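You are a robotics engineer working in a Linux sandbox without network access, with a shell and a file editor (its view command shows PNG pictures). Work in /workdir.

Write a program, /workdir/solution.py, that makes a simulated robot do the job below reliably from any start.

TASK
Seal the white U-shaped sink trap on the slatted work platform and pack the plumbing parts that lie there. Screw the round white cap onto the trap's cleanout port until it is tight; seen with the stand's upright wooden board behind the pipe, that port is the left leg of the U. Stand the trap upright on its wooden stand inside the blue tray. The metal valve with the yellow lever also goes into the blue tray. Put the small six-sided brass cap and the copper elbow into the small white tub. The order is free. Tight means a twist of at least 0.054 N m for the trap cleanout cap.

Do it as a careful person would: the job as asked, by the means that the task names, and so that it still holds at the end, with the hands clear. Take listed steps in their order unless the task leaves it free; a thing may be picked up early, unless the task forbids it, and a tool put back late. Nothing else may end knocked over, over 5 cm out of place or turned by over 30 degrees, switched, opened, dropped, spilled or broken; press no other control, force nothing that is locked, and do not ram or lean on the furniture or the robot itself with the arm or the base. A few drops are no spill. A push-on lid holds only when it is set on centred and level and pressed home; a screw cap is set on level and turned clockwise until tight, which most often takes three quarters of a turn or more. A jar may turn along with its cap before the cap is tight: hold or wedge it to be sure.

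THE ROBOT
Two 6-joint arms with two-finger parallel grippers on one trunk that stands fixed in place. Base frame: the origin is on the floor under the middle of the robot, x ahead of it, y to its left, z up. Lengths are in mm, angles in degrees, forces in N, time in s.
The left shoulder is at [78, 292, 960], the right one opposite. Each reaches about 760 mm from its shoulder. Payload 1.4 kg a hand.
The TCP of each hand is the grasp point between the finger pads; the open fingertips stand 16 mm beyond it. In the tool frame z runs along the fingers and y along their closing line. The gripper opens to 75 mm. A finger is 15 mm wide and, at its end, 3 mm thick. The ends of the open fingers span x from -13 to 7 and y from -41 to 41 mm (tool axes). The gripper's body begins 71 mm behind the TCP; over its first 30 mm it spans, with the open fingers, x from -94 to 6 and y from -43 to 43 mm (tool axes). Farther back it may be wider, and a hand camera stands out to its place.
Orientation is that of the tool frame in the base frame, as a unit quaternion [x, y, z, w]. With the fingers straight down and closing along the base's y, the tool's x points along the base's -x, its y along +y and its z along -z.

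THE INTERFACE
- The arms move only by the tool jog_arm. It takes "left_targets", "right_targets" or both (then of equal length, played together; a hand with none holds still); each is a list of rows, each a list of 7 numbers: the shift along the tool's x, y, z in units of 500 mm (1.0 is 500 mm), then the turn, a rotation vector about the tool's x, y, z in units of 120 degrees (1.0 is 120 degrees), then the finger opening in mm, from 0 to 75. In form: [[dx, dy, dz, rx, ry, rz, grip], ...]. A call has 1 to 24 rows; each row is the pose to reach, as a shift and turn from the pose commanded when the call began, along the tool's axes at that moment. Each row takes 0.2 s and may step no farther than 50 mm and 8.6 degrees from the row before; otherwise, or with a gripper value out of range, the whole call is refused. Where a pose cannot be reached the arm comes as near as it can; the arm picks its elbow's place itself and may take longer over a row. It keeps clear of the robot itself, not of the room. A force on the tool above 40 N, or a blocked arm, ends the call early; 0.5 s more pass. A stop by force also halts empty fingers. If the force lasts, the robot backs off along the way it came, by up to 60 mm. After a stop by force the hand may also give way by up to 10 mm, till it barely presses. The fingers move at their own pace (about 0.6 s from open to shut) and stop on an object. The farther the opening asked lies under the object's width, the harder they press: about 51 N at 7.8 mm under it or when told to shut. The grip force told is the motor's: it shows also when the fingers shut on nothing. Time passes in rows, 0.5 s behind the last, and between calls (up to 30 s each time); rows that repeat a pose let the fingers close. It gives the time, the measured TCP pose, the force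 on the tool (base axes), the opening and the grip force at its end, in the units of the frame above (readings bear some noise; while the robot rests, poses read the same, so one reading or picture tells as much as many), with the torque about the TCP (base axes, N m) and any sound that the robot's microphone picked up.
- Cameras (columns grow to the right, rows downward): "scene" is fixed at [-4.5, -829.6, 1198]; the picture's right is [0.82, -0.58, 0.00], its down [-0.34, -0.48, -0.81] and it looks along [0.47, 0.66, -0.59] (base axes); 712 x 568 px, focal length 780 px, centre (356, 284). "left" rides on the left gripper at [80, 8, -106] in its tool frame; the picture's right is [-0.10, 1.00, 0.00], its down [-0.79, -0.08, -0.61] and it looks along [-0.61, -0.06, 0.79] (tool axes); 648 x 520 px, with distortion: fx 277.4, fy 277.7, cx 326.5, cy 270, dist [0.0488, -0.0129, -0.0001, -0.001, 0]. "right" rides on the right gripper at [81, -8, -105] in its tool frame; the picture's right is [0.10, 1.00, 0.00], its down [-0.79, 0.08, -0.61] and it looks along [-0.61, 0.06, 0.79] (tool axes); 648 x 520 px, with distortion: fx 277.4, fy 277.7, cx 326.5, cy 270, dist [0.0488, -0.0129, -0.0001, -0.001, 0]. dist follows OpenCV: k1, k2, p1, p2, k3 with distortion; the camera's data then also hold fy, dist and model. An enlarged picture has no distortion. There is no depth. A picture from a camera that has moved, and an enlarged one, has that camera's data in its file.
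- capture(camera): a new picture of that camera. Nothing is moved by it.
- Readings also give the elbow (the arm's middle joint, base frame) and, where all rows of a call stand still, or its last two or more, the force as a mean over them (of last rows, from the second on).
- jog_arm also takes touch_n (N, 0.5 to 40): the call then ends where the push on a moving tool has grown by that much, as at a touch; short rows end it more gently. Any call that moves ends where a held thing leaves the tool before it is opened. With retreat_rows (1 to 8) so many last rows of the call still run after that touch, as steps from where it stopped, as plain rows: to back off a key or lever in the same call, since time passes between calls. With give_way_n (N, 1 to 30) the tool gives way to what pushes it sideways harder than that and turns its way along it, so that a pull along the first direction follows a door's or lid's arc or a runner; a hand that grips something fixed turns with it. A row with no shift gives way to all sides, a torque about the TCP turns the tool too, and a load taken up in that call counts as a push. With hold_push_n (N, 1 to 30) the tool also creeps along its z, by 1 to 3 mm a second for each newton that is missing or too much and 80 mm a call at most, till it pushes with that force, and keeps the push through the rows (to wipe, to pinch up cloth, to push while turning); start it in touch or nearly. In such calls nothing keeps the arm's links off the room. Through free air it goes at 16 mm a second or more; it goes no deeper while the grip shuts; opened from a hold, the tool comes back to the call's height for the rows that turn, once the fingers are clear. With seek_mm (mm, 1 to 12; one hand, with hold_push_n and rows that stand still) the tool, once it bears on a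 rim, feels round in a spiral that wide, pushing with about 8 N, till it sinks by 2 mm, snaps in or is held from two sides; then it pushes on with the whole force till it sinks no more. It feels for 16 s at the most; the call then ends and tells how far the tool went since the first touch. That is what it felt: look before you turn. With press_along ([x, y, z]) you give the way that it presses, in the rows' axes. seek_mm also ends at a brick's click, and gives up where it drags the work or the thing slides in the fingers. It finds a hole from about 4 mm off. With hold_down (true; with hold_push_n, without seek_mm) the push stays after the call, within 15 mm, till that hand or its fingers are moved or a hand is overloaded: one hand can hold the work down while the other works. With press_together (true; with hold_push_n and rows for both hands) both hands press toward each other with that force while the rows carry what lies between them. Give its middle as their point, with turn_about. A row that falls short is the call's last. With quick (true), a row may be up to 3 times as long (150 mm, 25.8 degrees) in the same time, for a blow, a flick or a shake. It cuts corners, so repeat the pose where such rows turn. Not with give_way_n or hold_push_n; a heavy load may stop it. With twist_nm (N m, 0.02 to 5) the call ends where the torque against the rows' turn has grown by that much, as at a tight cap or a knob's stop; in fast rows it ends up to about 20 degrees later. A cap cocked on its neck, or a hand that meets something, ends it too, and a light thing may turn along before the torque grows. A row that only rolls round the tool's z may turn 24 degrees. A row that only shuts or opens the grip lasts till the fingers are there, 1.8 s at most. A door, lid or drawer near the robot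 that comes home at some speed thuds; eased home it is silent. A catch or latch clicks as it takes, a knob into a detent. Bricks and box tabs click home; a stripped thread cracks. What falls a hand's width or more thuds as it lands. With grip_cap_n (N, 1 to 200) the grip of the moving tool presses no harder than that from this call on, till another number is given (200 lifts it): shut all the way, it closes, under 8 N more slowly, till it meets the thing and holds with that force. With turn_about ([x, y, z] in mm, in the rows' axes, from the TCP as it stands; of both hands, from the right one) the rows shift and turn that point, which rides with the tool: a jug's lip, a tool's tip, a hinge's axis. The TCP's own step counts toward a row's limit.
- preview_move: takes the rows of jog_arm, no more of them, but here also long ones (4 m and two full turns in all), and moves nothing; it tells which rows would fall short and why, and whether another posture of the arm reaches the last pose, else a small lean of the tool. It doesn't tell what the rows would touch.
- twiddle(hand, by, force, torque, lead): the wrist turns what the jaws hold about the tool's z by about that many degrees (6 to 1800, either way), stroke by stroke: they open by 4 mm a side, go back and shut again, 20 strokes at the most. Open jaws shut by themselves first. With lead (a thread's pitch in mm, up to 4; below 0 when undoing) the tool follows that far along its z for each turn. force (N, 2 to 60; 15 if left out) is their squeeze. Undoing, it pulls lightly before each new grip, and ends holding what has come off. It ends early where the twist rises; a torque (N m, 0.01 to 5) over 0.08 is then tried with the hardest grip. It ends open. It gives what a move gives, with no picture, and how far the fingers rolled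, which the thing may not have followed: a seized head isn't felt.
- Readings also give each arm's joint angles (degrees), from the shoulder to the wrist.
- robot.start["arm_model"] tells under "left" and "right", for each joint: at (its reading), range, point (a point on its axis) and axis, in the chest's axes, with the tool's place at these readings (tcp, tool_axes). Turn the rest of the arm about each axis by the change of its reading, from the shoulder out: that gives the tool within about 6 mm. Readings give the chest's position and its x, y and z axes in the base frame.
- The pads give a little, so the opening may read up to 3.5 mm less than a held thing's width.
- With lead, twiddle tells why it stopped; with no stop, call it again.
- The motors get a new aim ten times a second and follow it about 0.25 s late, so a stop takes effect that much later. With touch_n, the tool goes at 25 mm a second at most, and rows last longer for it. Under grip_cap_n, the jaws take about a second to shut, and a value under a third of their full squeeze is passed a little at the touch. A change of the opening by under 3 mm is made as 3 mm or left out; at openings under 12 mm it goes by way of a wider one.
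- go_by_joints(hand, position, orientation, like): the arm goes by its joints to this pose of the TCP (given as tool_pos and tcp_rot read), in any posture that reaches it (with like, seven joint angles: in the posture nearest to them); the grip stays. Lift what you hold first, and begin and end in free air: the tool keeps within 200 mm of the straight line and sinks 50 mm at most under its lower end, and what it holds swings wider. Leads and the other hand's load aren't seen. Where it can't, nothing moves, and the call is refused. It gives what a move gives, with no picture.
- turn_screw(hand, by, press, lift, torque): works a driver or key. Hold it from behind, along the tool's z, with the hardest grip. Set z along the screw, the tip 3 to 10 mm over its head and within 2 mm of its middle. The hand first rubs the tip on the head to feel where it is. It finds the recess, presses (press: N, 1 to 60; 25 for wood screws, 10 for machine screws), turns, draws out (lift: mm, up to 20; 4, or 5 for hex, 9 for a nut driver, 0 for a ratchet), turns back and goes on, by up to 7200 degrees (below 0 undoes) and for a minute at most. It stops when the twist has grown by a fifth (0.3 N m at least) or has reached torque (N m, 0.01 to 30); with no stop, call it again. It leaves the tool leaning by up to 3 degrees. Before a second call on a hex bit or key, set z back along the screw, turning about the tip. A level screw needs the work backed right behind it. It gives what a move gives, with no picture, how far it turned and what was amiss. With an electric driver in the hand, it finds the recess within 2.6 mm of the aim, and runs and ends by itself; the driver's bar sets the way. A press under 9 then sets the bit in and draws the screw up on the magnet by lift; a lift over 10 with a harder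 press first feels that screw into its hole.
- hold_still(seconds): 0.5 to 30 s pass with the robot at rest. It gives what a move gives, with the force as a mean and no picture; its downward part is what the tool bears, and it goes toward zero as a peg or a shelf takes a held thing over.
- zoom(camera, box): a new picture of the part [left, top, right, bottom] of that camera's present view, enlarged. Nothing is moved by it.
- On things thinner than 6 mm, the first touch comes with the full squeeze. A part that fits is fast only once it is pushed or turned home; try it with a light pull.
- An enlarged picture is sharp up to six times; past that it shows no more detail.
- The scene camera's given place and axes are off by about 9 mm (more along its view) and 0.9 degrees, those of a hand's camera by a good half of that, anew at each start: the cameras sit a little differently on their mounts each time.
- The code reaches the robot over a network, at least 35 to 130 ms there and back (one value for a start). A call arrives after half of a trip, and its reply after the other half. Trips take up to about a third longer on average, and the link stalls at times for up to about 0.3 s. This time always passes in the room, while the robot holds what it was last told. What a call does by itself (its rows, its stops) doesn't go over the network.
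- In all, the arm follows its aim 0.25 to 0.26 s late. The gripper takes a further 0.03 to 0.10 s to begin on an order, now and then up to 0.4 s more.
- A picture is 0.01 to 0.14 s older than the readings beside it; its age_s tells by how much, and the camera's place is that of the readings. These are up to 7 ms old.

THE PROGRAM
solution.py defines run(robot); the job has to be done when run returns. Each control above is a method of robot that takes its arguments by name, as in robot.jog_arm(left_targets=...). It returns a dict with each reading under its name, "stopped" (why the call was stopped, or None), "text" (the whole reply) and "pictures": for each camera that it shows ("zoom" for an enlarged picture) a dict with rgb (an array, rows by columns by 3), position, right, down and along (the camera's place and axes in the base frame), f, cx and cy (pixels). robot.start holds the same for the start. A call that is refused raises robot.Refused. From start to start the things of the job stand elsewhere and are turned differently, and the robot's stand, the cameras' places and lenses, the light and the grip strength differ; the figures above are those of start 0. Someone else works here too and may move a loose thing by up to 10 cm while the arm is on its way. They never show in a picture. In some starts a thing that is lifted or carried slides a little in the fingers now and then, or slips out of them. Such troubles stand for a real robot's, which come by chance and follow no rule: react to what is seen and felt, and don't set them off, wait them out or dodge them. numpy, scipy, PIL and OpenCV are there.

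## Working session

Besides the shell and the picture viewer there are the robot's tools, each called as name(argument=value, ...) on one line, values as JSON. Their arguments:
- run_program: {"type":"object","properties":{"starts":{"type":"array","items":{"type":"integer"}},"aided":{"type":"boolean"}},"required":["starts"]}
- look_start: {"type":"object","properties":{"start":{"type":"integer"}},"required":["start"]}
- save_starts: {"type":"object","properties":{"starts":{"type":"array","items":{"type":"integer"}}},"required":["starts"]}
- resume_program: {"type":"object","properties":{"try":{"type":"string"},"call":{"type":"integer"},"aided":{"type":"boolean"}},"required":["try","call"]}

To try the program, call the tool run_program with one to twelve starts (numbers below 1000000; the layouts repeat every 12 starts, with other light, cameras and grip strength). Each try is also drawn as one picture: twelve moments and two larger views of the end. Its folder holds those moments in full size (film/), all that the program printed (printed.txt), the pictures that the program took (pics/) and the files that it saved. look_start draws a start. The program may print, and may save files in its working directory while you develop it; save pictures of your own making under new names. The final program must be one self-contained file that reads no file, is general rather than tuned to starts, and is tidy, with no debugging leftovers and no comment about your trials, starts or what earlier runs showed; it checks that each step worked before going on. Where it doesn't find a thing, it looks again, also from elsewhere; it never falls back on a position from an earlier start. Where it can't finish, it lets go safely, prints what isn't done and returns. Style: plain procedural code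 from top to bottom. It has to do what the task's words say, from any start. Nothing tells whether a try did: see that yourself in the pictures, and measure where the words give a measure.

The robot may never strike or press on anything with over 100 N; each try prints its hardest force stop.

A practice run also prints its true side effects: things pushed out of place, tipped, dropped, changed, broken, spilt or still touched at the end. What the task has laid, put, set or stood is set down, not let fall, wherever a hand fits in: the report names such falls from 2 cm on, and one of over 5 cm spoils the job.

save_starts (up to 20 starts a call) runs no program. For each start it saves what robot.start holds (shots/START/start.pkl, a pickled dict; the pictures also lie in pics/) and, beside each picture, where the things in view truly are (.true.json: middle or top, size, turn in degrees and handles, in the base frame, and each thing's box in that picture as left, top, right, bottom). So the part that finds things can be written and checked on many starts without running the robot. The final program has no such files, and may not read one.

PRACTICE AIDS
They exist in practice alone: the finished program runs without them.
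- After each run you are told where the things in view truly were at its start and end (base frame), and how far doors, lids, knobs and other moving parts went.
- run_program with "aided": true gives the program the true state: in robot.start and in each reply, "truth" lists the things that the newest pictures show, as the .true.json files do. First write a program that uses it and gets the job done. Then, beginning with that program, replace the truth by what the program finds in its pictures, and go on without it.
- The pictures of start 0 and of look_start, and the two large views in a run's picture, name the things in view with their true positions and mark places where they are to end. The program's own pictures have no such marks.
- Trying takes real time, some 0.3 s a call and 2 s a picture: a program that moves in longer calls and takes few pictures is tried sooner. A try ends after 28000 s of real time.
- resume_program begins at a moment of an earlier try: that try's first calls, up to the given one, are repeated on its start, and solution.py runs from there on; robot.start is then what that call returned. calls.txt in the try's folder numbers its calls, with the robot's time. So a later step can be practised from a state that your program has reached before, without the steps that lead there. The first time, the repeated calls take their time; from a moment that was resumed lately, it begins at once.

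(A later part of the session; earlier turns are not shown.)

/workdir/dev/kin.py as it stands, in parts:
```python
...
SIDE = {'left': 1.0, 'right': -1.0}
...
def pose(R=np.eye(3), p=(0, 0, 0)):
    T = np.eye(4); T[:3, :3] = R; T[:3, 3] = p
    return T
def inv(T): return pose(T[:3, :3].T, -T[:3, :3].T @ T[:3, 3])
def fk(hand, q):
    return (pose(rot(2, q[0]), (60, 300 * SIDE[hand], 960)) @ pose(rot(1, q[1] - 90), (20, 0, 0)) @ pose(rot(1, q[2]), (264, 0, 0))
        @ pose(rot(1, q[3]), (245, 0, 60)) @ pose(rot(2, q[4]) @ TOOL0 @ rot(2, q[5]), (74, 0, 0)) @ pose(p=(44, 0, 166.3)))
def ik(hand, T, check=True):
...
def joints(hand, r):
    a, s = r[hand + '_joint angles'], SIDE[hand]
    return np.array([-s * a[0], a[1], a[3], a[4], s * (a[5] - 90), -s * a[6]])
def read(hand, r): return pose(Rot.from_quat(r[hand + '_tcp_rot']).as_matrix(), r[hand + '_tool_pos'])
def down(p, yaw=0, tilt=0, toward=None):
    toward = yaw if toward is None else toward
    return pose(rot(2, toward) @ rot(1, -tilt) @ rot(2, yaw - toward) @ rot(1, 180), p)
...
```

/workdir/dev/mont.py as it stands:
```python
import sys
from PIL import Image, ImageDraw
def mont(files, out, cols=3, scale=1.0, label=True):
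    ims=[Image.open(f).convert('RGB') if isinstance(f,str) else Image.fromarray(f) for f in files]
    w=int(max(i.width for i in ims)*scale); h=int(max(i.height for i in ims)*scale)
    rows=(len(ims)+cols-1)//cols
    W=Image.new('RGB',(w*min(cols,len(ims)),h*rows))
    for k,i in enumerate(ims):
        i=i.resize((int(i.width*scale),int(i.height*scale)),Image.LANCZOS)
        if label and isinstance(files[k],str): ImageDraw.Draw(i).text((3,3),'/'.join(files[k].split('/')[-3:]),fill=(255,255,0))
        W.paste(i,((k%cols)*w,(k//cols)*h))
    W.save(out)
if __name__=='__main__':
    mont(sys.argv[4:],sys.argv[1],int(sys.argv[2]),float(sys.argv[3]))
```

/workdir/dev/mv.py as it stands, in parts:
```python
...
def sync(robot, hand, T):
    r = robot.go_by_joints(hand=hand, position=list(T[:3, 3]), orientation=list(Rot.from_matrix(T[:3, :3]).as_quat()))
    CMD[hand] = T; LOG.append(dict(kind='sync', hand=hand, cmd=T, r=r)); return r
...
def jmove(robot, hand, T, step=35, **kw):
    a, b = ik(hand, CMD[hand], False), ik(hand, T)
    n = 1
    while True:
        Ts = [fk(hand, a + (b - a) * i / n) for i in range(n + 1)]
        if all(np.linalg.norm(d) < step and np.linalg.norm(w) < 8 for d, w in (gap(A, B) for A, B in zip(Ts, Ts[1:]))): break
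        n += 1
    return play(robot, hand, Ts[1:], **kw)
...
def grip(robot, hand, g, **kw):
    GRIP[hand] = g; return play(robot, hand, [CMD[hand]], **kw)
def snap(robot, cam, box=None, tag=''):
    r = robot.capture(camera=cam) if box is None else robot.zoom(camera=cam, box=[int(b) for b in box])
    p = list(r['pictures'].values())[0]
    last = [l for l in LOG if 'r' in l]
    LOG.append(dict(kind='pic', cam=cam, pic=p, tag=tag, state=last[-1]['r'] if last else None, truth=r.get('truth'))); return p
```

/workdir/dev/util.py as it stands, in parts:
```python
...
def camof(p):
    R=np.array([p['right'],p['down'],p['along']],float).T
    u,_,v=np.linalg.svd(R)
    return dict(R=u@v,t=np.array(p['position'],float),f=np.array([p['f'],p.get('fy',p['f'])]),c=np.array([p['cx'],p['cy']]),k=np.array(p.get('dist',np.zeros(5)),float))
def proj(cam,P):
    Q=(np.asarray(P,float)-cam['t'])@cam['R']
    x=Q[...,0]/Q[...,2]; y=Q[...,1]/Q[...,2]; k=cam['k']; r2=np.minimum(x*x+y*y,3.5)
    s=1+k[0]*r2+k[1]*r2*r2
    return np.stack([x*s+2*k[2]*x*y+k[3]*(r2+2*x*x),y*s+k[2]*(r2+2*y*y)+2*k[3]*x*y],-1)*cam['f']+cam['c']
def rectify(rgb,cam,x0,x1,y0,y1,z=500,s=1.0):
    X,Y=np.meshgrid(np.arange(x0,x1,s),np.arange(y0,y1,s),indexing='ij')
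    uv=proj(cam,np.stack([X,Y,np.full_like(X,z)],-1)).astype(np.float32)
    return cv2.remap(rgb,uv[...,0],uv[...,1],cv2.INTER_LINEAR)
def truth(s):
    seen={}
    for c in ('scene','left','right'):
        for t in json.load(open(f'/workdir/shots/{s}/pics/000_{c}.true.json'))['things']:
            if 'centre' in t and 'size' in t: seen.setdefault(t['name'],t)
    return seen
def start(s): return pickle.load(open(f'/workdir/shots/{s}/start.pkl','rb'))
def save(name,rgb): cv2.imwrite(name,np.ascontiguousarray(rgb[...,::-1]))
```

View /workdir/m.png

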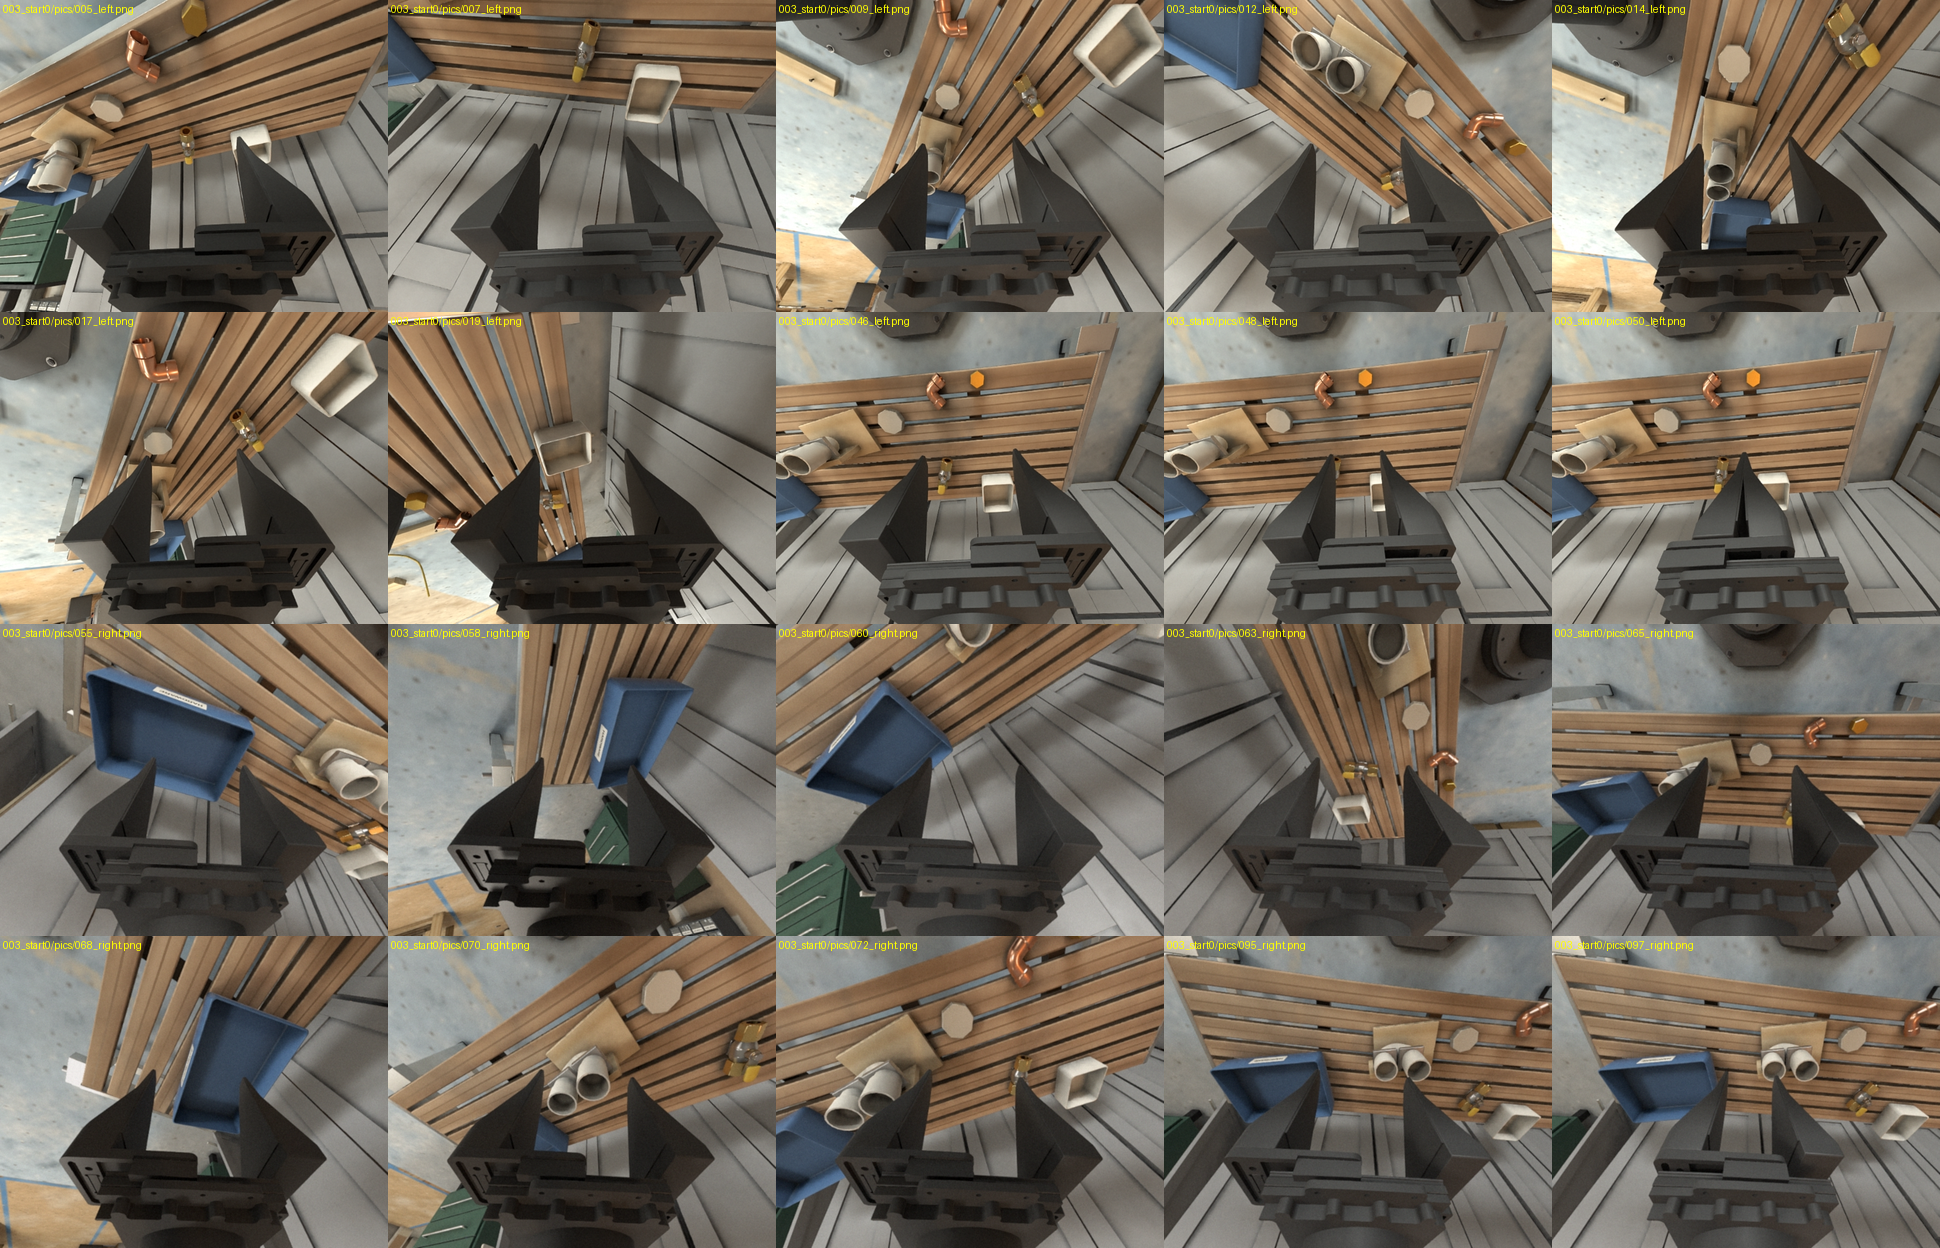

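```bash
cd /workdir; python3 - <<'EOF'
import sys; sys.path.insert(0,'dev')
from util import *; from kin import *
L=pickle.load(open('runs/003_start0/log.pkl','rb'))
for l in [l for l in L if l['kind']=='pic'][::4]:
    c=camof(l['pic']); h=l['cam']; T=read(h,l['state']); C=inv(T)@pose(c['R'],c['t'])
    T2=fk(h,joints(h,l['state'])); C2=inv(T2)@pose(c['R'],c['t'])
    print(h,C[:3,3],Rot.from_matrix(C[:3,:3]).as_rotvec(degrees=True),C2[:3,3],Rot.from_matrix(C2[:3,:3]).as_rotvec(degrees=True))
L=pickle.load(open('runs/002_start0/log.pkl','rb'))
P=[list(r['pictures'].values())[0] for r in L if r['pictures']]
p=P[1]
im=rectify(p['rgb'],camof(p),320,560,40,130,s=0.25)
im2=rectify(P[-1]['rgb'],camof(P[-1]),320,560,40,130,s=0.25)
im3=rectify(P[2]['rgb'],camof(P[2]),320,560,-260,-130,s=0.25)
save('m.png',np.hstack([im,im2,im3]))
try:
    import matplotlib; print(matplotlib.__version__)
except Exception as e: print(e)
EOF
pip list 2>/dev/null | head -40; which gcc g++ cc
```

```text
left [  79.44    8.54 -105.55] [-28.48 -31.56  91.73] [  79.28    8.65 -105.34] [-28.45 -31.51  91.71]
left [  80.05    8.83 -105.39] [-28.52 -31.47  91.85] [  80.01    8.77 -105.89] [-28.53 -31.4   91.8 ]
left [  79.01    8.38 -105.52] [-28.44 -31.46  91.71] [  79.08    8.53 -105.52] [-28.48 -31.47  91.79]
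left [  79.48    8.22 -105.13] [-28.38 -31.54  91.75] [  79.3     8.14 -105.5 ] [-28.43 -31.48  91.83]
left [  78.93    8.56 -105.52] [-28.47 -31.5   91.84] [  78.71    8.39 -106.06] [-28.5  -31.54  91.78]
right [  80.21   -7.21 -105.68] [-30.6  -27.72  81.23] [  80.51   -7.56 -105.4 ] [-30.59 -27.82  81.13]
right [  80.02   -7.73 -105.53] [-30.66 -27.79  81.19] [  80.     -7.89 -105.81] [-30.59 -27.86  81.22]
right [  80.35   -7.3  -105.54] [-30.59 -27.81  81.21] [  80.47   -7.44 -105.6 ] [-30.53 -27.76  81.25]
right [  79.99   -7.53 -105.69] [-30.54 -27.82  81.25] [  80.06   -7.6  -105.45] [-30.48 -27.87  81.22]
right [  80.39   -7.96 -105.48] [-30.62 -27.88  81.21] [  80.76   -8.21 -105.81] [-30.56 -27.78  81.1 ]
No module named 'matplotlib'which: no gcc in (/usr/local/sbin:/usr/local/bin:/usr/sbin:/usr/bin:/sbin:/bin)
which: no g++ in (/usr/local/sbin:/usr/local/bin:/usr/sbin:/usr/bin:/sbin:/bin)
which: no cc in (/usr/local/sbin:/usr/local/bin:/usr/sbin:/usr/bin:/sbin:/bin)
```

View /workdir/m.png

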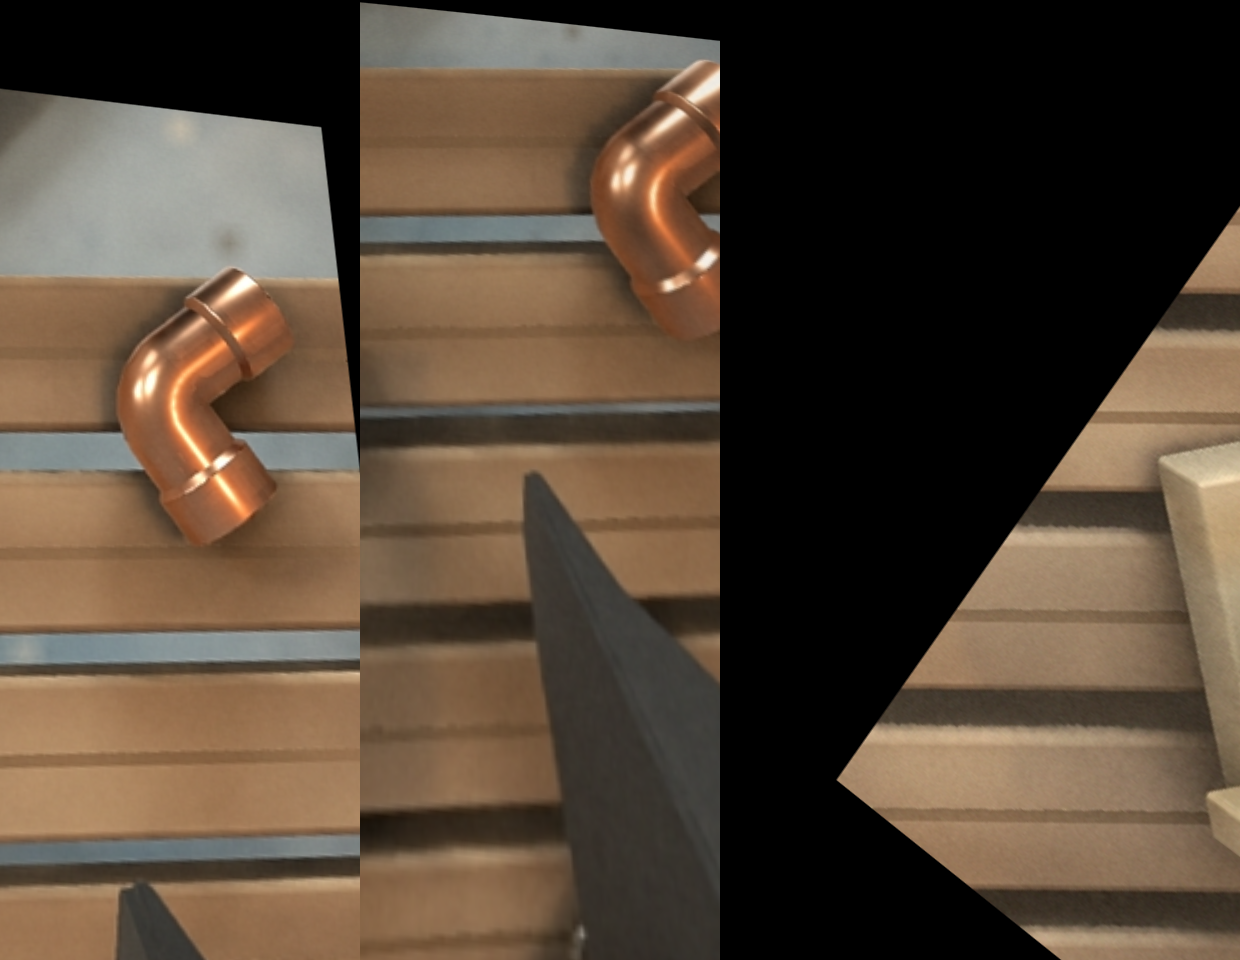

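```bash
cd /workdir; cat > dev/vis0.py <<'EOF'
from util import *
from kin import *
TOP=500.0
def sample(img,uv):
    sh=uv.shape[:-1]; u=uv.reshape(-1,2).astype(np.float32); n=len(u); pad=(-n)%512
    u=np.vstack([u,np.zeros((pad,2),np.float32)]).reshape(-1,512,2)
    o=cv2.remap(img,u,None,cv2.INTER_LINEAR,borderMode=cv2.BORDER_REPLICATE)
    return o.reshape(-1,*img.shape[2:])[:n].reshape(*sh,*img.shape[2:])
def rays(cam,uv):
    K=np.array([[cam['f'][0],0,cam['c'][0]],[0,cam['f'][1],cam['c'][1]],[0,0,1]])
    xy=cv2.undistortPoints(np.asarray(uv,np.float64).reshape(-1,1,2),K,cam['k']).reshape(-1,2)
    return np.c_[xy,np.ones(len(xy))]@cam['R'].T
def moved(cam,d):
    c=dict(cam); c['t']=cam['t']+d[:3]; c['R']=Rot.from_rotvec(d[3:6],degrees=True).as_matrix()@cam['R']; return c
def inview(cam,P,shape,m=4):
    uv=proj(cam,P); Q=(P-cam['t'])@cam['R']
    return (Q[...,2]>0.45*np.linalg.norm(Q,axis=-1))&(uv[...,0]>m)&(uv[...,0]<shape[1]-m)&(uv[...,1]>m)&(uv[...,1]<shape[0]-m)
def warm(rgb):
    f=rgb.astype(np.float32); return cv2.GaussianBlur(f[...,0]-0.7*f[...,2],(0,0),0.7)
def coarse(rgb,cam,xr=(400,600),pitch=48.5,hw=19.5,span=7):
    w=warm(rgb); gx=cv2.Sobel(w,cv2.CV_32F,1,0); gy=cv2.Sobel(w,cv2.CV_32F,0,1)
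    m=np.hypot(gx,gy); v,u=np.nonzero(m>np.percentile(m,88)); k=np.random.default_rng(0).choice(len(u),6000); u,v=u[k],v[k]
    g=np.c_[gx[v,u],gy[v,u]]/m[v,u][:,None]; uv=np.c_[u,v]
    a=rays(cam,uv); n=np.cross(a,rays(cam,uv+g@[[0,1],[-1,0]])); n/=np.linalg.norm(n,axis=1)[:,None]
    ok=(np.abs(n[:,1])<0.2)&(a[:,2]<-0.3*np.linalg.norm(a,axis=1))
    b=rays(cam,uv+g); sg=np.sign(-b[:,0]/b[:,2]+a[:,0]/a[:,2])
    sg=np.sign(np.cross(a,b)[:,1]*-1); sg=np.sign(np.einsum('ij,ij->i',b-a,n)*n[:,0])
    a,sg=a[ok],sg[ok]
    comb=np.zeros(201)
    for k in range(-3,4):
        for s in (-1,1): comb+=-s*np.exp(-0.5*((np.arange(-100,101)*2-k*pitch-s*hw)/2.5)**2)
    best=(-1,)
    G=np.array([[i,j,k] for i in np.arange(-span,span+.1,1.75) for j in np.arange(-span,span+.1,1.75) for k in np.arange(-span,span+.1,0.875)])
    for wv,R in zip(G,Rot.from_rotvec(G,degrees=True).as_matrix()):
        x=cam['t'][0]+(TOP-cam['t'][2])*(a@R[0])/(a@R[2])
        h=np.bincount(np.clip((x-xr[0]+200)/2+0.5,0,(xr[1]-xr[0])/2+201).astype(int),sg,int((xr[1]-xr[0])/2+202))[1:-1]
        c=np.correlate(h,comb[1:]); i=c.argmax()
        if c[i]>best[0]: best=(c[i],wv,xr[0]+2*i)
    return moved(cam,np.r_[0,0,0,best[1]]),best[2],best[0]
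def slat_obs(w,cam,xc,pitch,hw,rng,ylim=(-650,550)):
    k,s,y=[a.ravel() for a in np.meshgrid(np.arange(-3,4),(-1,1),np.arange(*ylim,8.0))]
    P=np.c_[xc+k*pitch+s*hw,y,np.full(len(y),TOP-1)]
    ok=inview(cam,P,w.shape); k,s,y,P=k[ok],s[ok],y[ok],P[ok]
    uv=proj(cam,P); t=proj(cam,P+[0,1,0])-uv; e=proj(cam,P+[1,0,0])-uv
    n=t@[[0,1],[-1,0]]/np.linalg.norm(t,axis=1)[:,None]; sc=np.einsum('ij,ij->i',n,e); n*=(np.sign(sc)*s)[:,None]; sc=np.abs(sc)
    ok=sc>0.25; k,s,y,uv,n,sc=k[ok],s[ok],y[ok],uv[ok],n[ok],sc[ok]
    st=np.linspace(-1,1,25)[None]*np.clip(rng*sc,2.5,20)[:,None]
    q=uv[:,None]+st[...,None]*n[:,None]
    g=sample(w,q-0.7*n[:,None])-sample(w,q+0.7*n[:,None])
    i=g.argmax(1); r=np.arange(len(i)); ii=np.clip(i,1,23)
    a,b,c=g[r,ii-1],g[r,ii],g[r,ii+1]
    off=st[r,ii]+(st[:,1]-st[:,0])*np.clip(0.5*(a-c)/np.minimum(a-2*b+c,-1e-6),-1,1)
    ok=(i==ii)&(b>0.3*np.percentile(b,80))
    return dict(k=k[ok],s=s[ok],y=y[ok],uv=(uv+off[:,None]*n)[ok],n=n[ok],tot=len(k))
def slat_res(o,cam,xc,pitch,hw,dz=1.0):
    P=np.c_[xc+o['k']*pitch+o['s']*hw,o['y'],np.full(len(o['y']),TOP-dz)]
    return np.einsum('ij,ij->i',proj(cam,P)-o['uv'],o['n'])
def gn(fun,x,sig,it=4,scale=0.6,mean=None):
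    x=np.array(x,float); mean=np.zeros(len(x)) if mean is None else mean
    for _ in range(it):
        r=fun(x); J=np.stack([(fun(x+e*1e-3)-r)/1e-3 for e in np.eye(len(x))],1)
        w=1/(1+(r/scale)**2)**2
        H=J.T@(J*w[:,None])+np.diag(1/np.square(sig))
        x-=np.linalg.solve(H,J.T@(w*r)+(x-mean)/np.square(sig))
    return x,fun(x),H
def fit_platform(rgb,cam,xc,pitch=48.5,hw=19.5,yc=-50):
    w=warm(rgb); x=np.zeros(7)
    for rng,sc in ((14,4),(8,2),(4,1),(3,0.6),(3,0.6)):
        o=slat_obs(w,moved(cam,x),xc,pitch,hw+x[6],rng,(yc-500,yc+500))
        x,r,H=gn(lambda x:slat_res(o,moved(cam,x),xc,pitch,hw+x[6]),x,[30,1,30,5,5,5,1],scale=sc)
    return moved(cam,x),hw+x[6],r,o,H
EOF
cat > dev/t1.py <<'EOF'
from vis0 import *
import time
for s in range(12):
    d=start(s); pc=truth(s)['work platform']['centre']
    for c in ('scene','left','right'):
        p=d['pictures'][c]; cam=camof(p); t=time.time()
        c1,xc,sc=coarse(p['rgb'],cam,span=7)
        c1['t']=c1['t']+[pc[0]-xc,0,0]
        c2,hw,r,o,H=fit_platform(p['rgb'],c1,pc[0],yc=pc[1])
        print(s,c,xc-pc[0],round(sc),c2['t']-cam['t'],Rot.from_matrix(c2['R']@cam['R'].T).as_rotvec(degrees=True),round(hw,2),(np.abs(r)<0.7).sum(),o['tot'],np.median(np.abs(r)).round(2),np.sqrt(np.diag(np.linalg.inv(H))),round(time.time()-t,2))
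EOF
python3 dev/t1.py
```

```text
0 scene -23.0 1511 [ 3.31  0.   -0.2 ] [-0.67  0.83  0.19] 19.23 1148 1739 0.14 [2.06 1.   5.48 0.09 0.3  0.06 0.06] 0.14
0 left 1.0 1993 [ 4.21  0.   -1.92] [1.58 2.39 0.06] 19.01 841 1410 0.21 [0.99 1.   1.14 0.07 0.17 0.03 0.06] 0.12
0 right -3.0 2143 [14.24 -0.   10.57] [-0.31  3.22  0.1 ] 18.86 900 1440 0.23 [1.29 1.   0.62 0.08 0.17 0.02 0.05] 0.12
1 scene 45.0 1837 [-7.64 -0.   -8.98] [-0.23  0.    0.23] 19.04 1189 1744 0.19 [7.13 1.   5.64 0.13 0.41 0.04 0.06] 0.13
1 left 3.0 2000 [-13.63  -0.   -12.23] [ 0.45 -1.55  3.07] 18.9 941 1501 0.22 [1.26 1.   1.37 0.07 0.19 0.03 0.06] 0.12
1 right -11.0 2227 [ -9.36  -0.   -14.66] [ 0.57 -3.15  0.63] 19.26 983 1638 0.22 [0.9  1.   1.16 0.05 0.16 0.03 0.06] 0.12
2 scene -27.0 1170 [12.07 -0.    2.11] [0.88 0.7  0.13] 18.97 1062 1750 0.18 [4.45 1.   4.23 0.12 0.37 0.05 0.07] 0.12
2 left 7.0 1505 [-12.73  -0.   -23.  ] [ 0.26 -1.88  0.7 ] 19.36 768 1425 0.26 [1.1  1.   1.77 0.09 0.21 0.05 0.08] 0.11
2 right 9.0 2064 [-7.97 -0.   -7.98] [ 0.33 -3.8  -0.54] 19.4 942 1590 0.21 [0.92 1.   1.05 0.05 0.16 0.03 0.06] 0.12
3 scene 35.0 1438 [ 4.78  0.   -8.89] [-0.14 -0.83 -0.79] 19.02 1149 1733 0.15 [4.19 1.   2.15 0.11 0.29 0.02 0.06] 0.13
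3 left -3.0 1736 [ -2.51  -0.   -18.19] [ 0.8  -1.55  0.59] 19.24 892 1494 0.19 [1.02 1.   1.39 0.07 0.18 0.04 0.07] 0.12
3 right -5.0 1918 [ -9.11   0.   -16.42] [ 0.34 -2.34  1.66] 19.14 951 1624 0.18 [1.03 1.   1.21 0.07 0.17 0.03 0.06] 0.12
4 scene -3.0 1424 [-1.45 -0.   -2.07] [-0.81 -0.38 -0.21] 18.82 889 1428 0.17 [3.32 1.   3.34 0.1  0.3  0.04 0.06] 0.11
4 left -5.0 1650 [ -2.82  -0.   -13.9 ] [ 0.75 -1.58 -1.89] 19.16 744 1409 0.23 [0.91 1.   1.32 0.07 0.18 0.04 0.07] 0.11
4 right -3.0 2083 [-7.09 -0.   -7.31] [-1.35 -1.26  0.06] 19.07 1076 1697 0.21 [1.23 1.   1.27 0.06 0.18 0.03 0.06] 0.13
5 scene -1.0 1436 [ 3.87 -0.    8.1 ] [ 0.1  -0.03  0.81] 18.93 1079 1734 0.19 [6.66 1.   6.92 0.15 0.44 0.06 0.07] 0.13
5 left 17.0 2239 [-5.11  0.    8.49] [ 1.23  0.03 -3.36] 18.87 1128 1490 0.19 [0.9  1.   0.84 0.05 0.14 0.03 0.05] 0.12
5 right -7.0 1966 [-5.04 -0.   -3.89] [-1.51 -1.26  0.74] 19.2 1064 1693 0.2 [1.44 1.   1.41 0.06 0.2  0.03 0.07] 0.12
6 scene 37.0 1655 [-16.29   0.   -15.43] [ 0.6   0.05 -0.32] 18.87 970 1699 0.18 [2.74 1.   3.73 0.1  0.29 0.05 0.06] 0.13
6 left -19.0 2196 [  0.04  -0.   -22.1 ] [ 0.1  -1.66  1.69] 18.91 909 1442 0.22 [0.81 1.   0.92 0.06 0.15 0.03 0.06] 0.12
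6 right -19.0 1995 [  5.04   0.   -15.59] [ 0.67 -2.34  2.02] 18.91 874 1472 0.22 [1.   1.   0.94 0.06 0.16 0.03 0.06] 0.12
7 scene 11.0 1408 [-13.37   0.    -0.56] [-0.04 -0.07 -0.1 ] 18.78 930 1505 0.16 [3.77 1.   2.39 0.13 0.29 0.04 0.06] 0.13
7 left -3.0 1396 [-7.29  0.   -1.96] [ 2.13 -1.19 -2.15] 18.93 738 1452 0.16 [1.14 1.   2.45 0.1  0.27 0.06 0.08] 0.12
7 right 19.0 2138 [-12.07   0.     1.92] [-1.34 -2.57 -1.91] 18.89 1012 1430 0.2 [1.07 1.   0.96 0.06 0.16 0.03 0.06] 0.12
8 scene 13.0 1783 [-2.22 -0.   -6.52] [-0.35  0.71  0.28] 19.03 1156 1704 0.18 [5.05 1.   3.88 0.13 0.35 0.05 0.06] 0.13
8 left -5.0 1907 [ -8.93  -0.   -24.58] [ 0.4  -5.91  0.15] 19.08 973 1588 0.2 [1.22 1.   1.33 0.08 0.18 0.03 0.06] 0.12
8 right -1.0 1705 [-9.71 -0.    0.85] [ 1.05  2.3  -3.52] 18.93 1094 1691 0.19 [1.5  1.   1.46 0.08 0.2  0.03 0.07] 0.12
9 scene -7.0 1705 [-6.04 -0.   -3.75] [-0.48 -0.76  0.18] 19.07 1009 1623 0.22 [4.03 1.   3.22 0.12 0.32 0.04 0.06] 0.13
9 left -11.0 1768 [ 0.57 -0.   -8.79] [ 2.06  0.04 -0.28] 18.92 988 1414 0.17 [1.18 1.   1.18 0.06 0.18 0.03 0.06] 0.11
9 right -11.0 1840 [-4.88 -0.   -9.88] [-1.41 -2.22  0.69] 18.89 954 1581 0.17 [1.01 1.   0.94 0.05 0.16 0.03 0.06] 0.12
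10 scene 17.0 1379 [ 9.84  0.   -1.46] [-1.08  0.02  0.72] 18.92 885 1542 0.17 [1.99 1.   3.29 0.1  0.25 0.05 0.06] 0.12
10 left 17.0 2070 [-3.47 -0.    7.68] [1.56 1.94 2.9 ] 18.9 819 1300 0.23 [1.27 1.   0.91 0.09 0.18 0.03 0.06] 0.11
10 right -21.0 2303 [  1.53  -0.   -11.72] [-1.78 -2.61 -1.37] 18.82 908 1381 0.19 [1.3  1.   0.76 0.06 0.18 0.02 0.05] 0.11
11 scene 13.0 1053 [ 0.32 -0.   -1.68] [ 0.24 -0.9  -0.14] 18.73 870 1677 0.22 [5.91 1.   3.47 0.12 0.37 0.03 0.07] 0.12
11 left -7.0 1821 [ 6.7   0.   -1.43] [ 1.01  3.38 -1.06] 18.85 865 1428 0.22 [1.51 1.   0.93 0.08 0.19 0.03 0.07] 0.11
11 right -9.0 2165 [ 2.67 -0.   -8.19] [-0.55  0.81 -2.98] 18.82 980 1572 0.22 [1.22 1.   0.95 0.05 0.17 0.02 0.06] 0.11
```

```bash
cd /workdir; cat > dev/e2.py <<'EOF'
def zoomat(robot, hand, P, size, tag):
    p = snap(robot, hand, tag=tag)
    Q = (np.array(P) - p['position']) @ np.array([p['right'], p['down'], p['along']]).T
    u, v = Q[:2] / Q[2] * p['f'] + [p['cx'], p['cy']]; h = size / 2 * p['f'] / Q[2]
    u = np.clip(u, 1.25 * h, 647 - 1.25 * h); v = np.clip(v, h, 519 - h)
    snap(robot, hand, [u - 1.25 * h, v - h, u + 1.25 * h, v + h], tag=tag + ' zoom')
def run(robot):
    tr = {t['name']: t for t in robot.start['truth'] if 'centre' in t}
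    park = {h: down((250, 420 * SIDE[h], 830), 25 * SIDE[h]) for h in SIDE}
    for h in SIDE: sync(robot, h, park[h])
    def views(h, name, size, specs):
        P = np.array(tr[name]['centre'])
        for yaw, tilt, dist, ang in specs:
            T = down((0, 0, 0), yaw, tilt)
            T[:3, 3] = P - T[:3, :3] @ (np.array([80, 0, -106]) + dist * np.array([-np.sin(np.radians(ang)), 0, np.cos(np.radians(ang))]))
            if ik(h, T) is None or T[2, 3] < 600 or (T[2, 3] < 670 and np.linalg.norm(T[:2, 3] - tr['sink trap']['centre'][:2]) < 120): print('skip', name, yaw, tilt, T[:3, 3]); continue
            U = T.copy(); U[2, 3] = max(U[2, 3], 720)
            if ik(h, U) is not None: jmove(robot, h, U)
            jmove(robot, h, T); zoomat(robot, h, P, size, name)
            if ik(h, U) is not None: jmove(robot, h, U)
    views('right', 'sink trap', 200, [(0, 0, 260, 3), (90, 0, 260, 20), (11, 45, 290, 15), (101, 45, 260, 15), (-60, 10, 300, 22), (55, 40, 260, 20)])
    views('right', 'parts tray', 260, [(0, 15, 280, 5)])
    jmove(robot, 'right', park['right'])
    views('left', 'sink trap', 200, [(-79, 45, 260, 20), (-120, 30, 260, 20)])
    views('left', 'ball valve', 110, [(-20, 10, 200, -5), (-109, 20, 220, 25), (-19, 45, 220, 18)])
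    views('left', 'copper elbow', 90, [(0, 0, 200, 0)])
    views('left', 'small white tub', 140, [(0, 15, 220, 5)])
    jmove(robot, 'left', down((380, 30, 800), -40))
    jmove(robot, 'right', down((300, -130, 790), 60, 70))
    for yaw, g in ((-120, 75), (-75, 75), (-30, 75), (15, 75), (60, 75), (60, 30), (-120, 0)):
        GRIP['left'] = g
        jmove(robot, 'left', down((380, 30, 800), yaw)); grip(robot, 'left', g)
        snap(robot, 'left', tag='self'); zoomat(robot, 'right', (380, 30, 860), 220, 'gripper')
    pickle.dump(LOG, open('log.pkl', 'wb'))
EOF
cat dev/kin.py dev/mv.py dev/e2.py > solution.py
python3 - <<'EOF'
import sys; sys.path.insert(0,'dev')
from util import *; from kin import *
print(ik('right',down((300, -130, 790), 60, 70),False))
for y in (-120,-75,60): print(ik('left',down((380, 30, 800), y),False))
EOF
```

```text
[ 15.73  40.64 172.08 -95.77  40.99 -18.44]
[-45.96  43.6   86.23  50.16  -0.    74.04]
[-43.32  49.4   75.64  54.97  -0.    31.68]
[-34.14  40.52  91.74  47.74   0.   -94.14]
```

```bash
cd /workdir; python3 - <<'EOF'
import sys; sys.path.insert(0,'dev')
from util import *; from kin import *
for p,y,t in (((380,-130,800),70,70),((400,-140,800),85,70),((380,-120,820),75,72)): print(ik('right',down(p,y,t),False))
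EOF
sed -i 's/down((300, -130, 790), 60, 70)/down((380, -130, 800), 70, 70)/' dev/e2.py; cat dev/kin.py dev/mv.py dev/e2.py > solution.py
```

```text
[  7.82  30.26 149.07 -51.38  56.21 -32.95]
[  3.37  33.54 127.89  -3.23  68.38 -66.71]
[  8.13  26.63 146.2  -43.23  61.   -35.88]
```

run_program(starts=[0], aided=true)

```text
start 0: the program ran to its end; ended at 73 s after 75 calls; force stops 0; side effects: none; picture: runs/004_start0/film.png
truly, at the start (base frame, mm): sink trap middle [451.0, -105.0, 565.0], turned -79.0 degrees; parts tray top [581.0, -391.0, 503.0], turned -78.0 degrees; brass test cap middle [356.0, 226.0, 510.0], turned 83.0 degrees; small white tub middle [636.0, 260.0, 525.0], turned 179.0 degrees; copper elbow middle [371.0, 144.0, 512.0], turned -54.0 degrees; ball valve middle [564.0, 124.0, 522.0], turned -19.0 degrees; parts tray middle [581.0, -391.0, 530.0], turned -78.0 degrees; trap cleanout cap middle [420.0, 30.0, 509.0], turned 0.0 degrees; ball valve lever middle [578.0, 119.0, 548.0], turned to 0.0 degrees (shut 90.0, open 0.0); work platform middle [503.0, -51.0, 460.0], turned 90.0 degrees
truly, at the end (base frame, mm): sink trap middle [451.0, -105.0, 565.0], turned -79.0 degrees; parts tray top [581.0, -391.0, 503.0], turned -78.0 degrees; brass test cap middle [356.0, 226.0, 510.0], turned 83.0 degrees; small white tub middle [636.0, 260.0, 525.0], turned 179.0 degrees; copper elbow middle [371.0, 144.0, 512.0], turned -54.0 degrees; ball valve middle [564.0, 124.0, 522.0], turned -19.0 degrees; parts tray middle [581.0, -391.0, 530.0], turned -78.0 degrees; trap cleanout cap middle [420.0, 30.0, 509.0], turned 0.0 degrees; ball valve lever middle [578.0, 119.0, 548.0], turned to 0.0 degrees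 (shut 90.0, open 0.0); work platform middle [503.0, -51.0, 460.0], turned 90.0 degrees
truly, parts that move: ball valve lever turns from 90 (shut) to 0 (open) degrees: 0 at the start, 0 to 0 on the way, 0 at the end; outer pantry tall right door turns from 0 (shut) to 95 (open) degrees: 0 at the start, 0 to 0 on the way, 0 at the end; outer pantry tall left door turns from 0 (shut) to 95 (open) degrees: 0 at the start, 0 to 0 on the way, 0 at the end
skip sink trap 0 0 [ 517.39265138 -105.          718.64367904]
skip sink trap 55 40 [ 396.08145408 -183.43181189  665.2222978 ]
skip sink trap -79 45 [431.13331785  -2.79478059 656.49597174]
skip sink trap -120 30 [489.44476145 -38.41171988 680.32608572]
skip ball valve -20 10 [638.95005119  96.72041231 630.74117201]
skip ball valve -109 20 [578.36860768 165.72946671 605.31768552]
skip small white tub 0 15 [665.46445335 260.         650.04976259]
```

```bash
cd /workdir; python3 dev/mont.py m.png 4 0.8 $(ls runs/004_start0/pics/*zoom.png | sed -n '1,7p');  python3 dev/mont.py m2.png 4 0.8 $(ls runs/004_start0/pics/*zoom.png | sed -n '8,14p')
```

```text
(no output)
```

View /workdir/m.png

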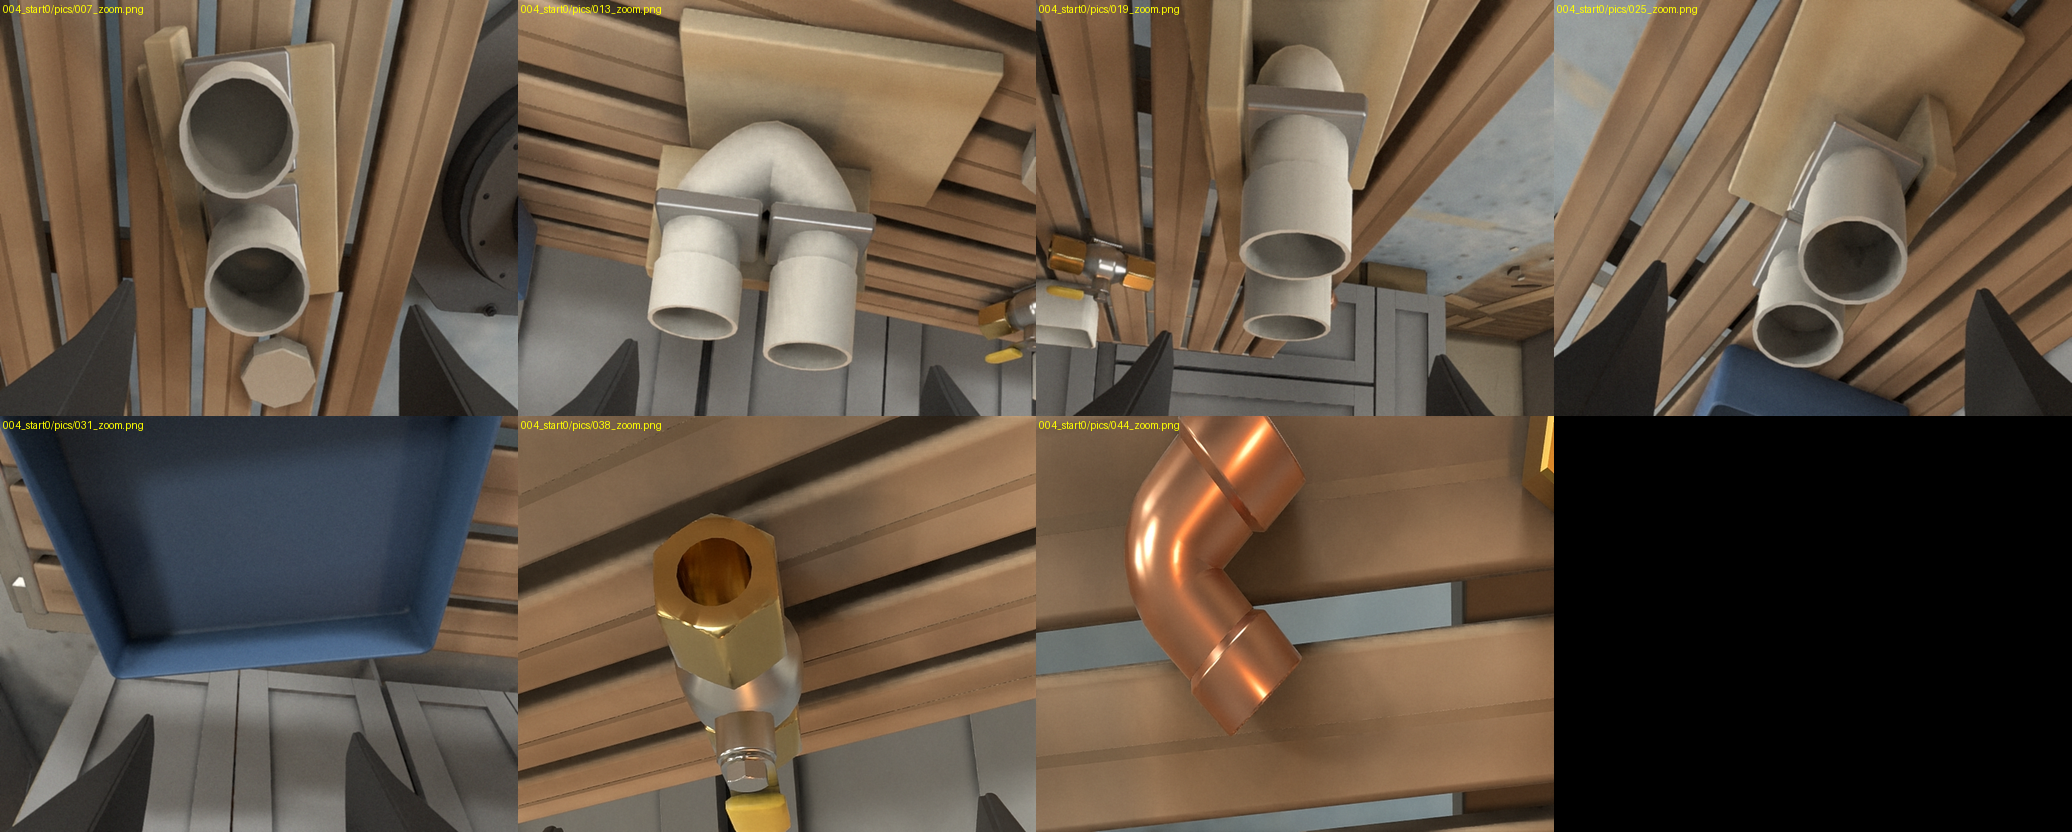

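View /workdir/m2.png

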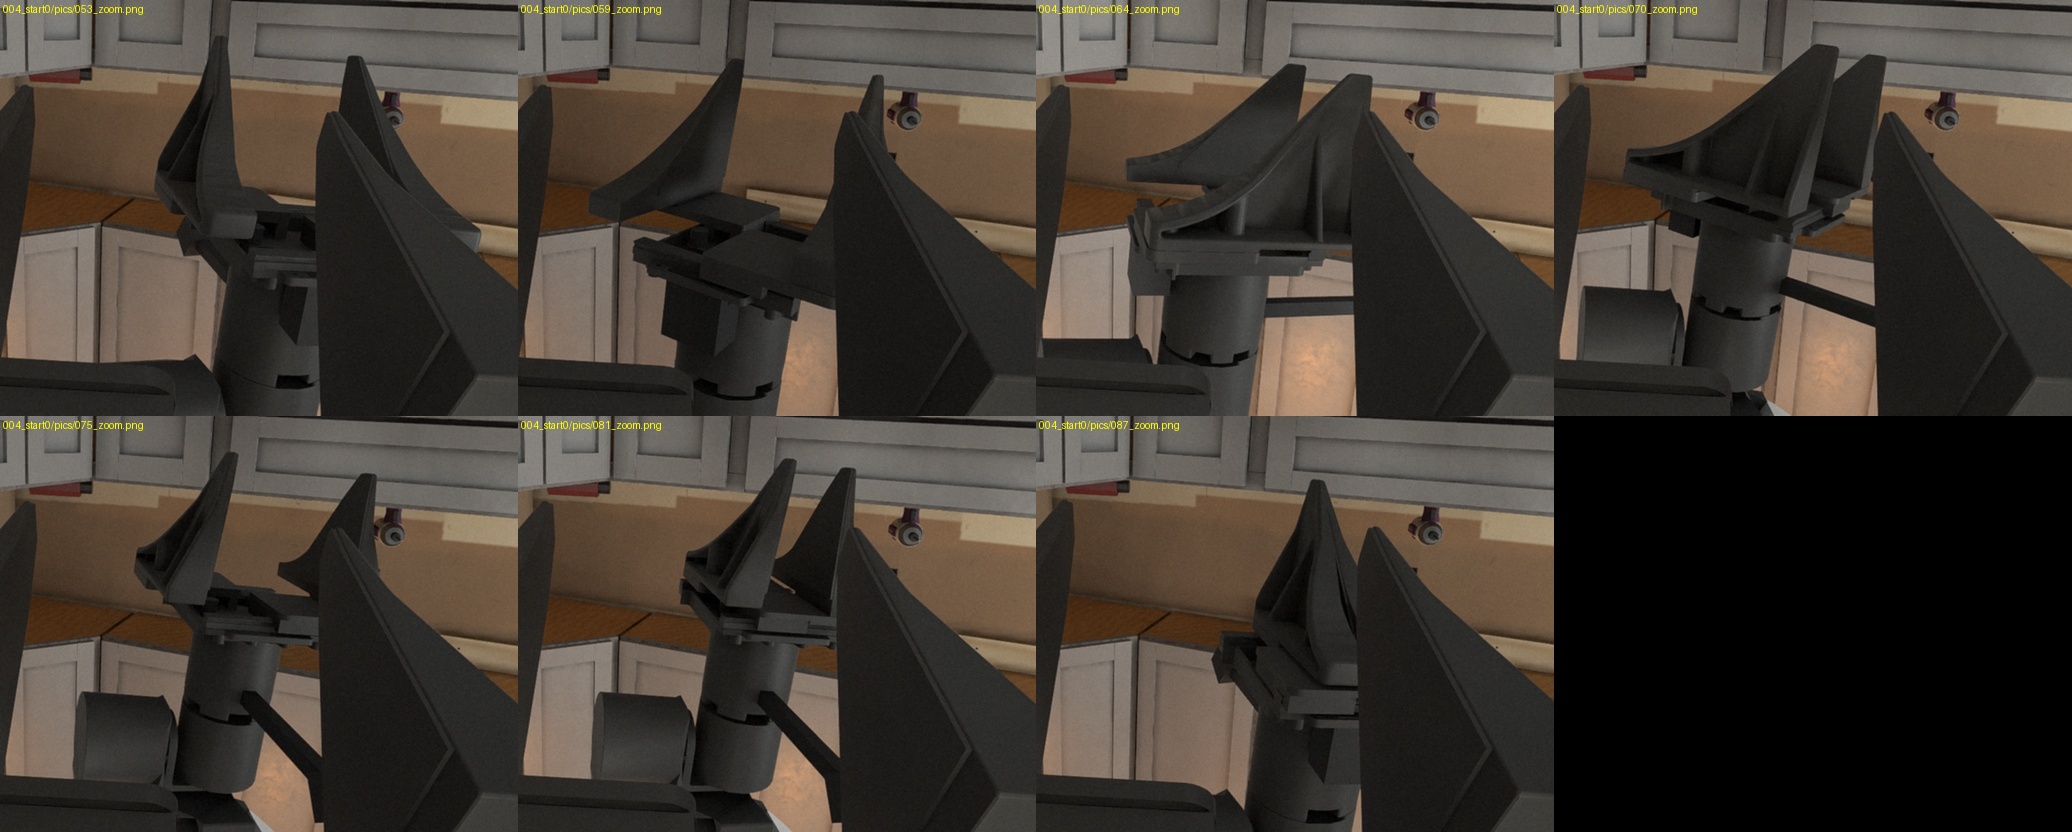

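```bash
cd /workdir; python3 - <<'EOF'
import sys; sys.path.insert(0,'dev')
from util import *; from kin import *
L=[l for l in pickle.load(open('runs/003_start3/log.pkl','rb')) if l['kind']=='pic' and l['tag'] and l['cam']=='left']
o=[]
for l,(u0,u1) in zip((L[0],L[2]),((60,600),(190,450))):
    im=l['pic']['rgb'][220:470,u0:u1]; im=(255*(im/255.)**0.55).astype(np.uint8)
    im=cv2.resize(im,None,fx=3.5,fy=3.5,interpolation=cv2.INTER_CUBIC)
    for u in range((u0+19)//20*20,u1,20):
        cv2.putText(im,str(u),(int((u-u0+.5)*3.5)-12,12),0,0.4,(255,0,0))
        for v in range(220,470,20): cv2.circle(im,(int((u-u0+.5)*3.5),int((v-220+.5)*3.5)),1,(255,0,0),-1)
    for v in range(240,470,20): cv2.putText(im,str(v),(0,int((v-220+.5)*3.5)+4),0,0.4,(255,0,0))
    o.append(im); print(l['state']['left_opening'])
save('m.png',o[0]); save('m2.png',o[1])
EOF
```

```text
75.0
0.0
```

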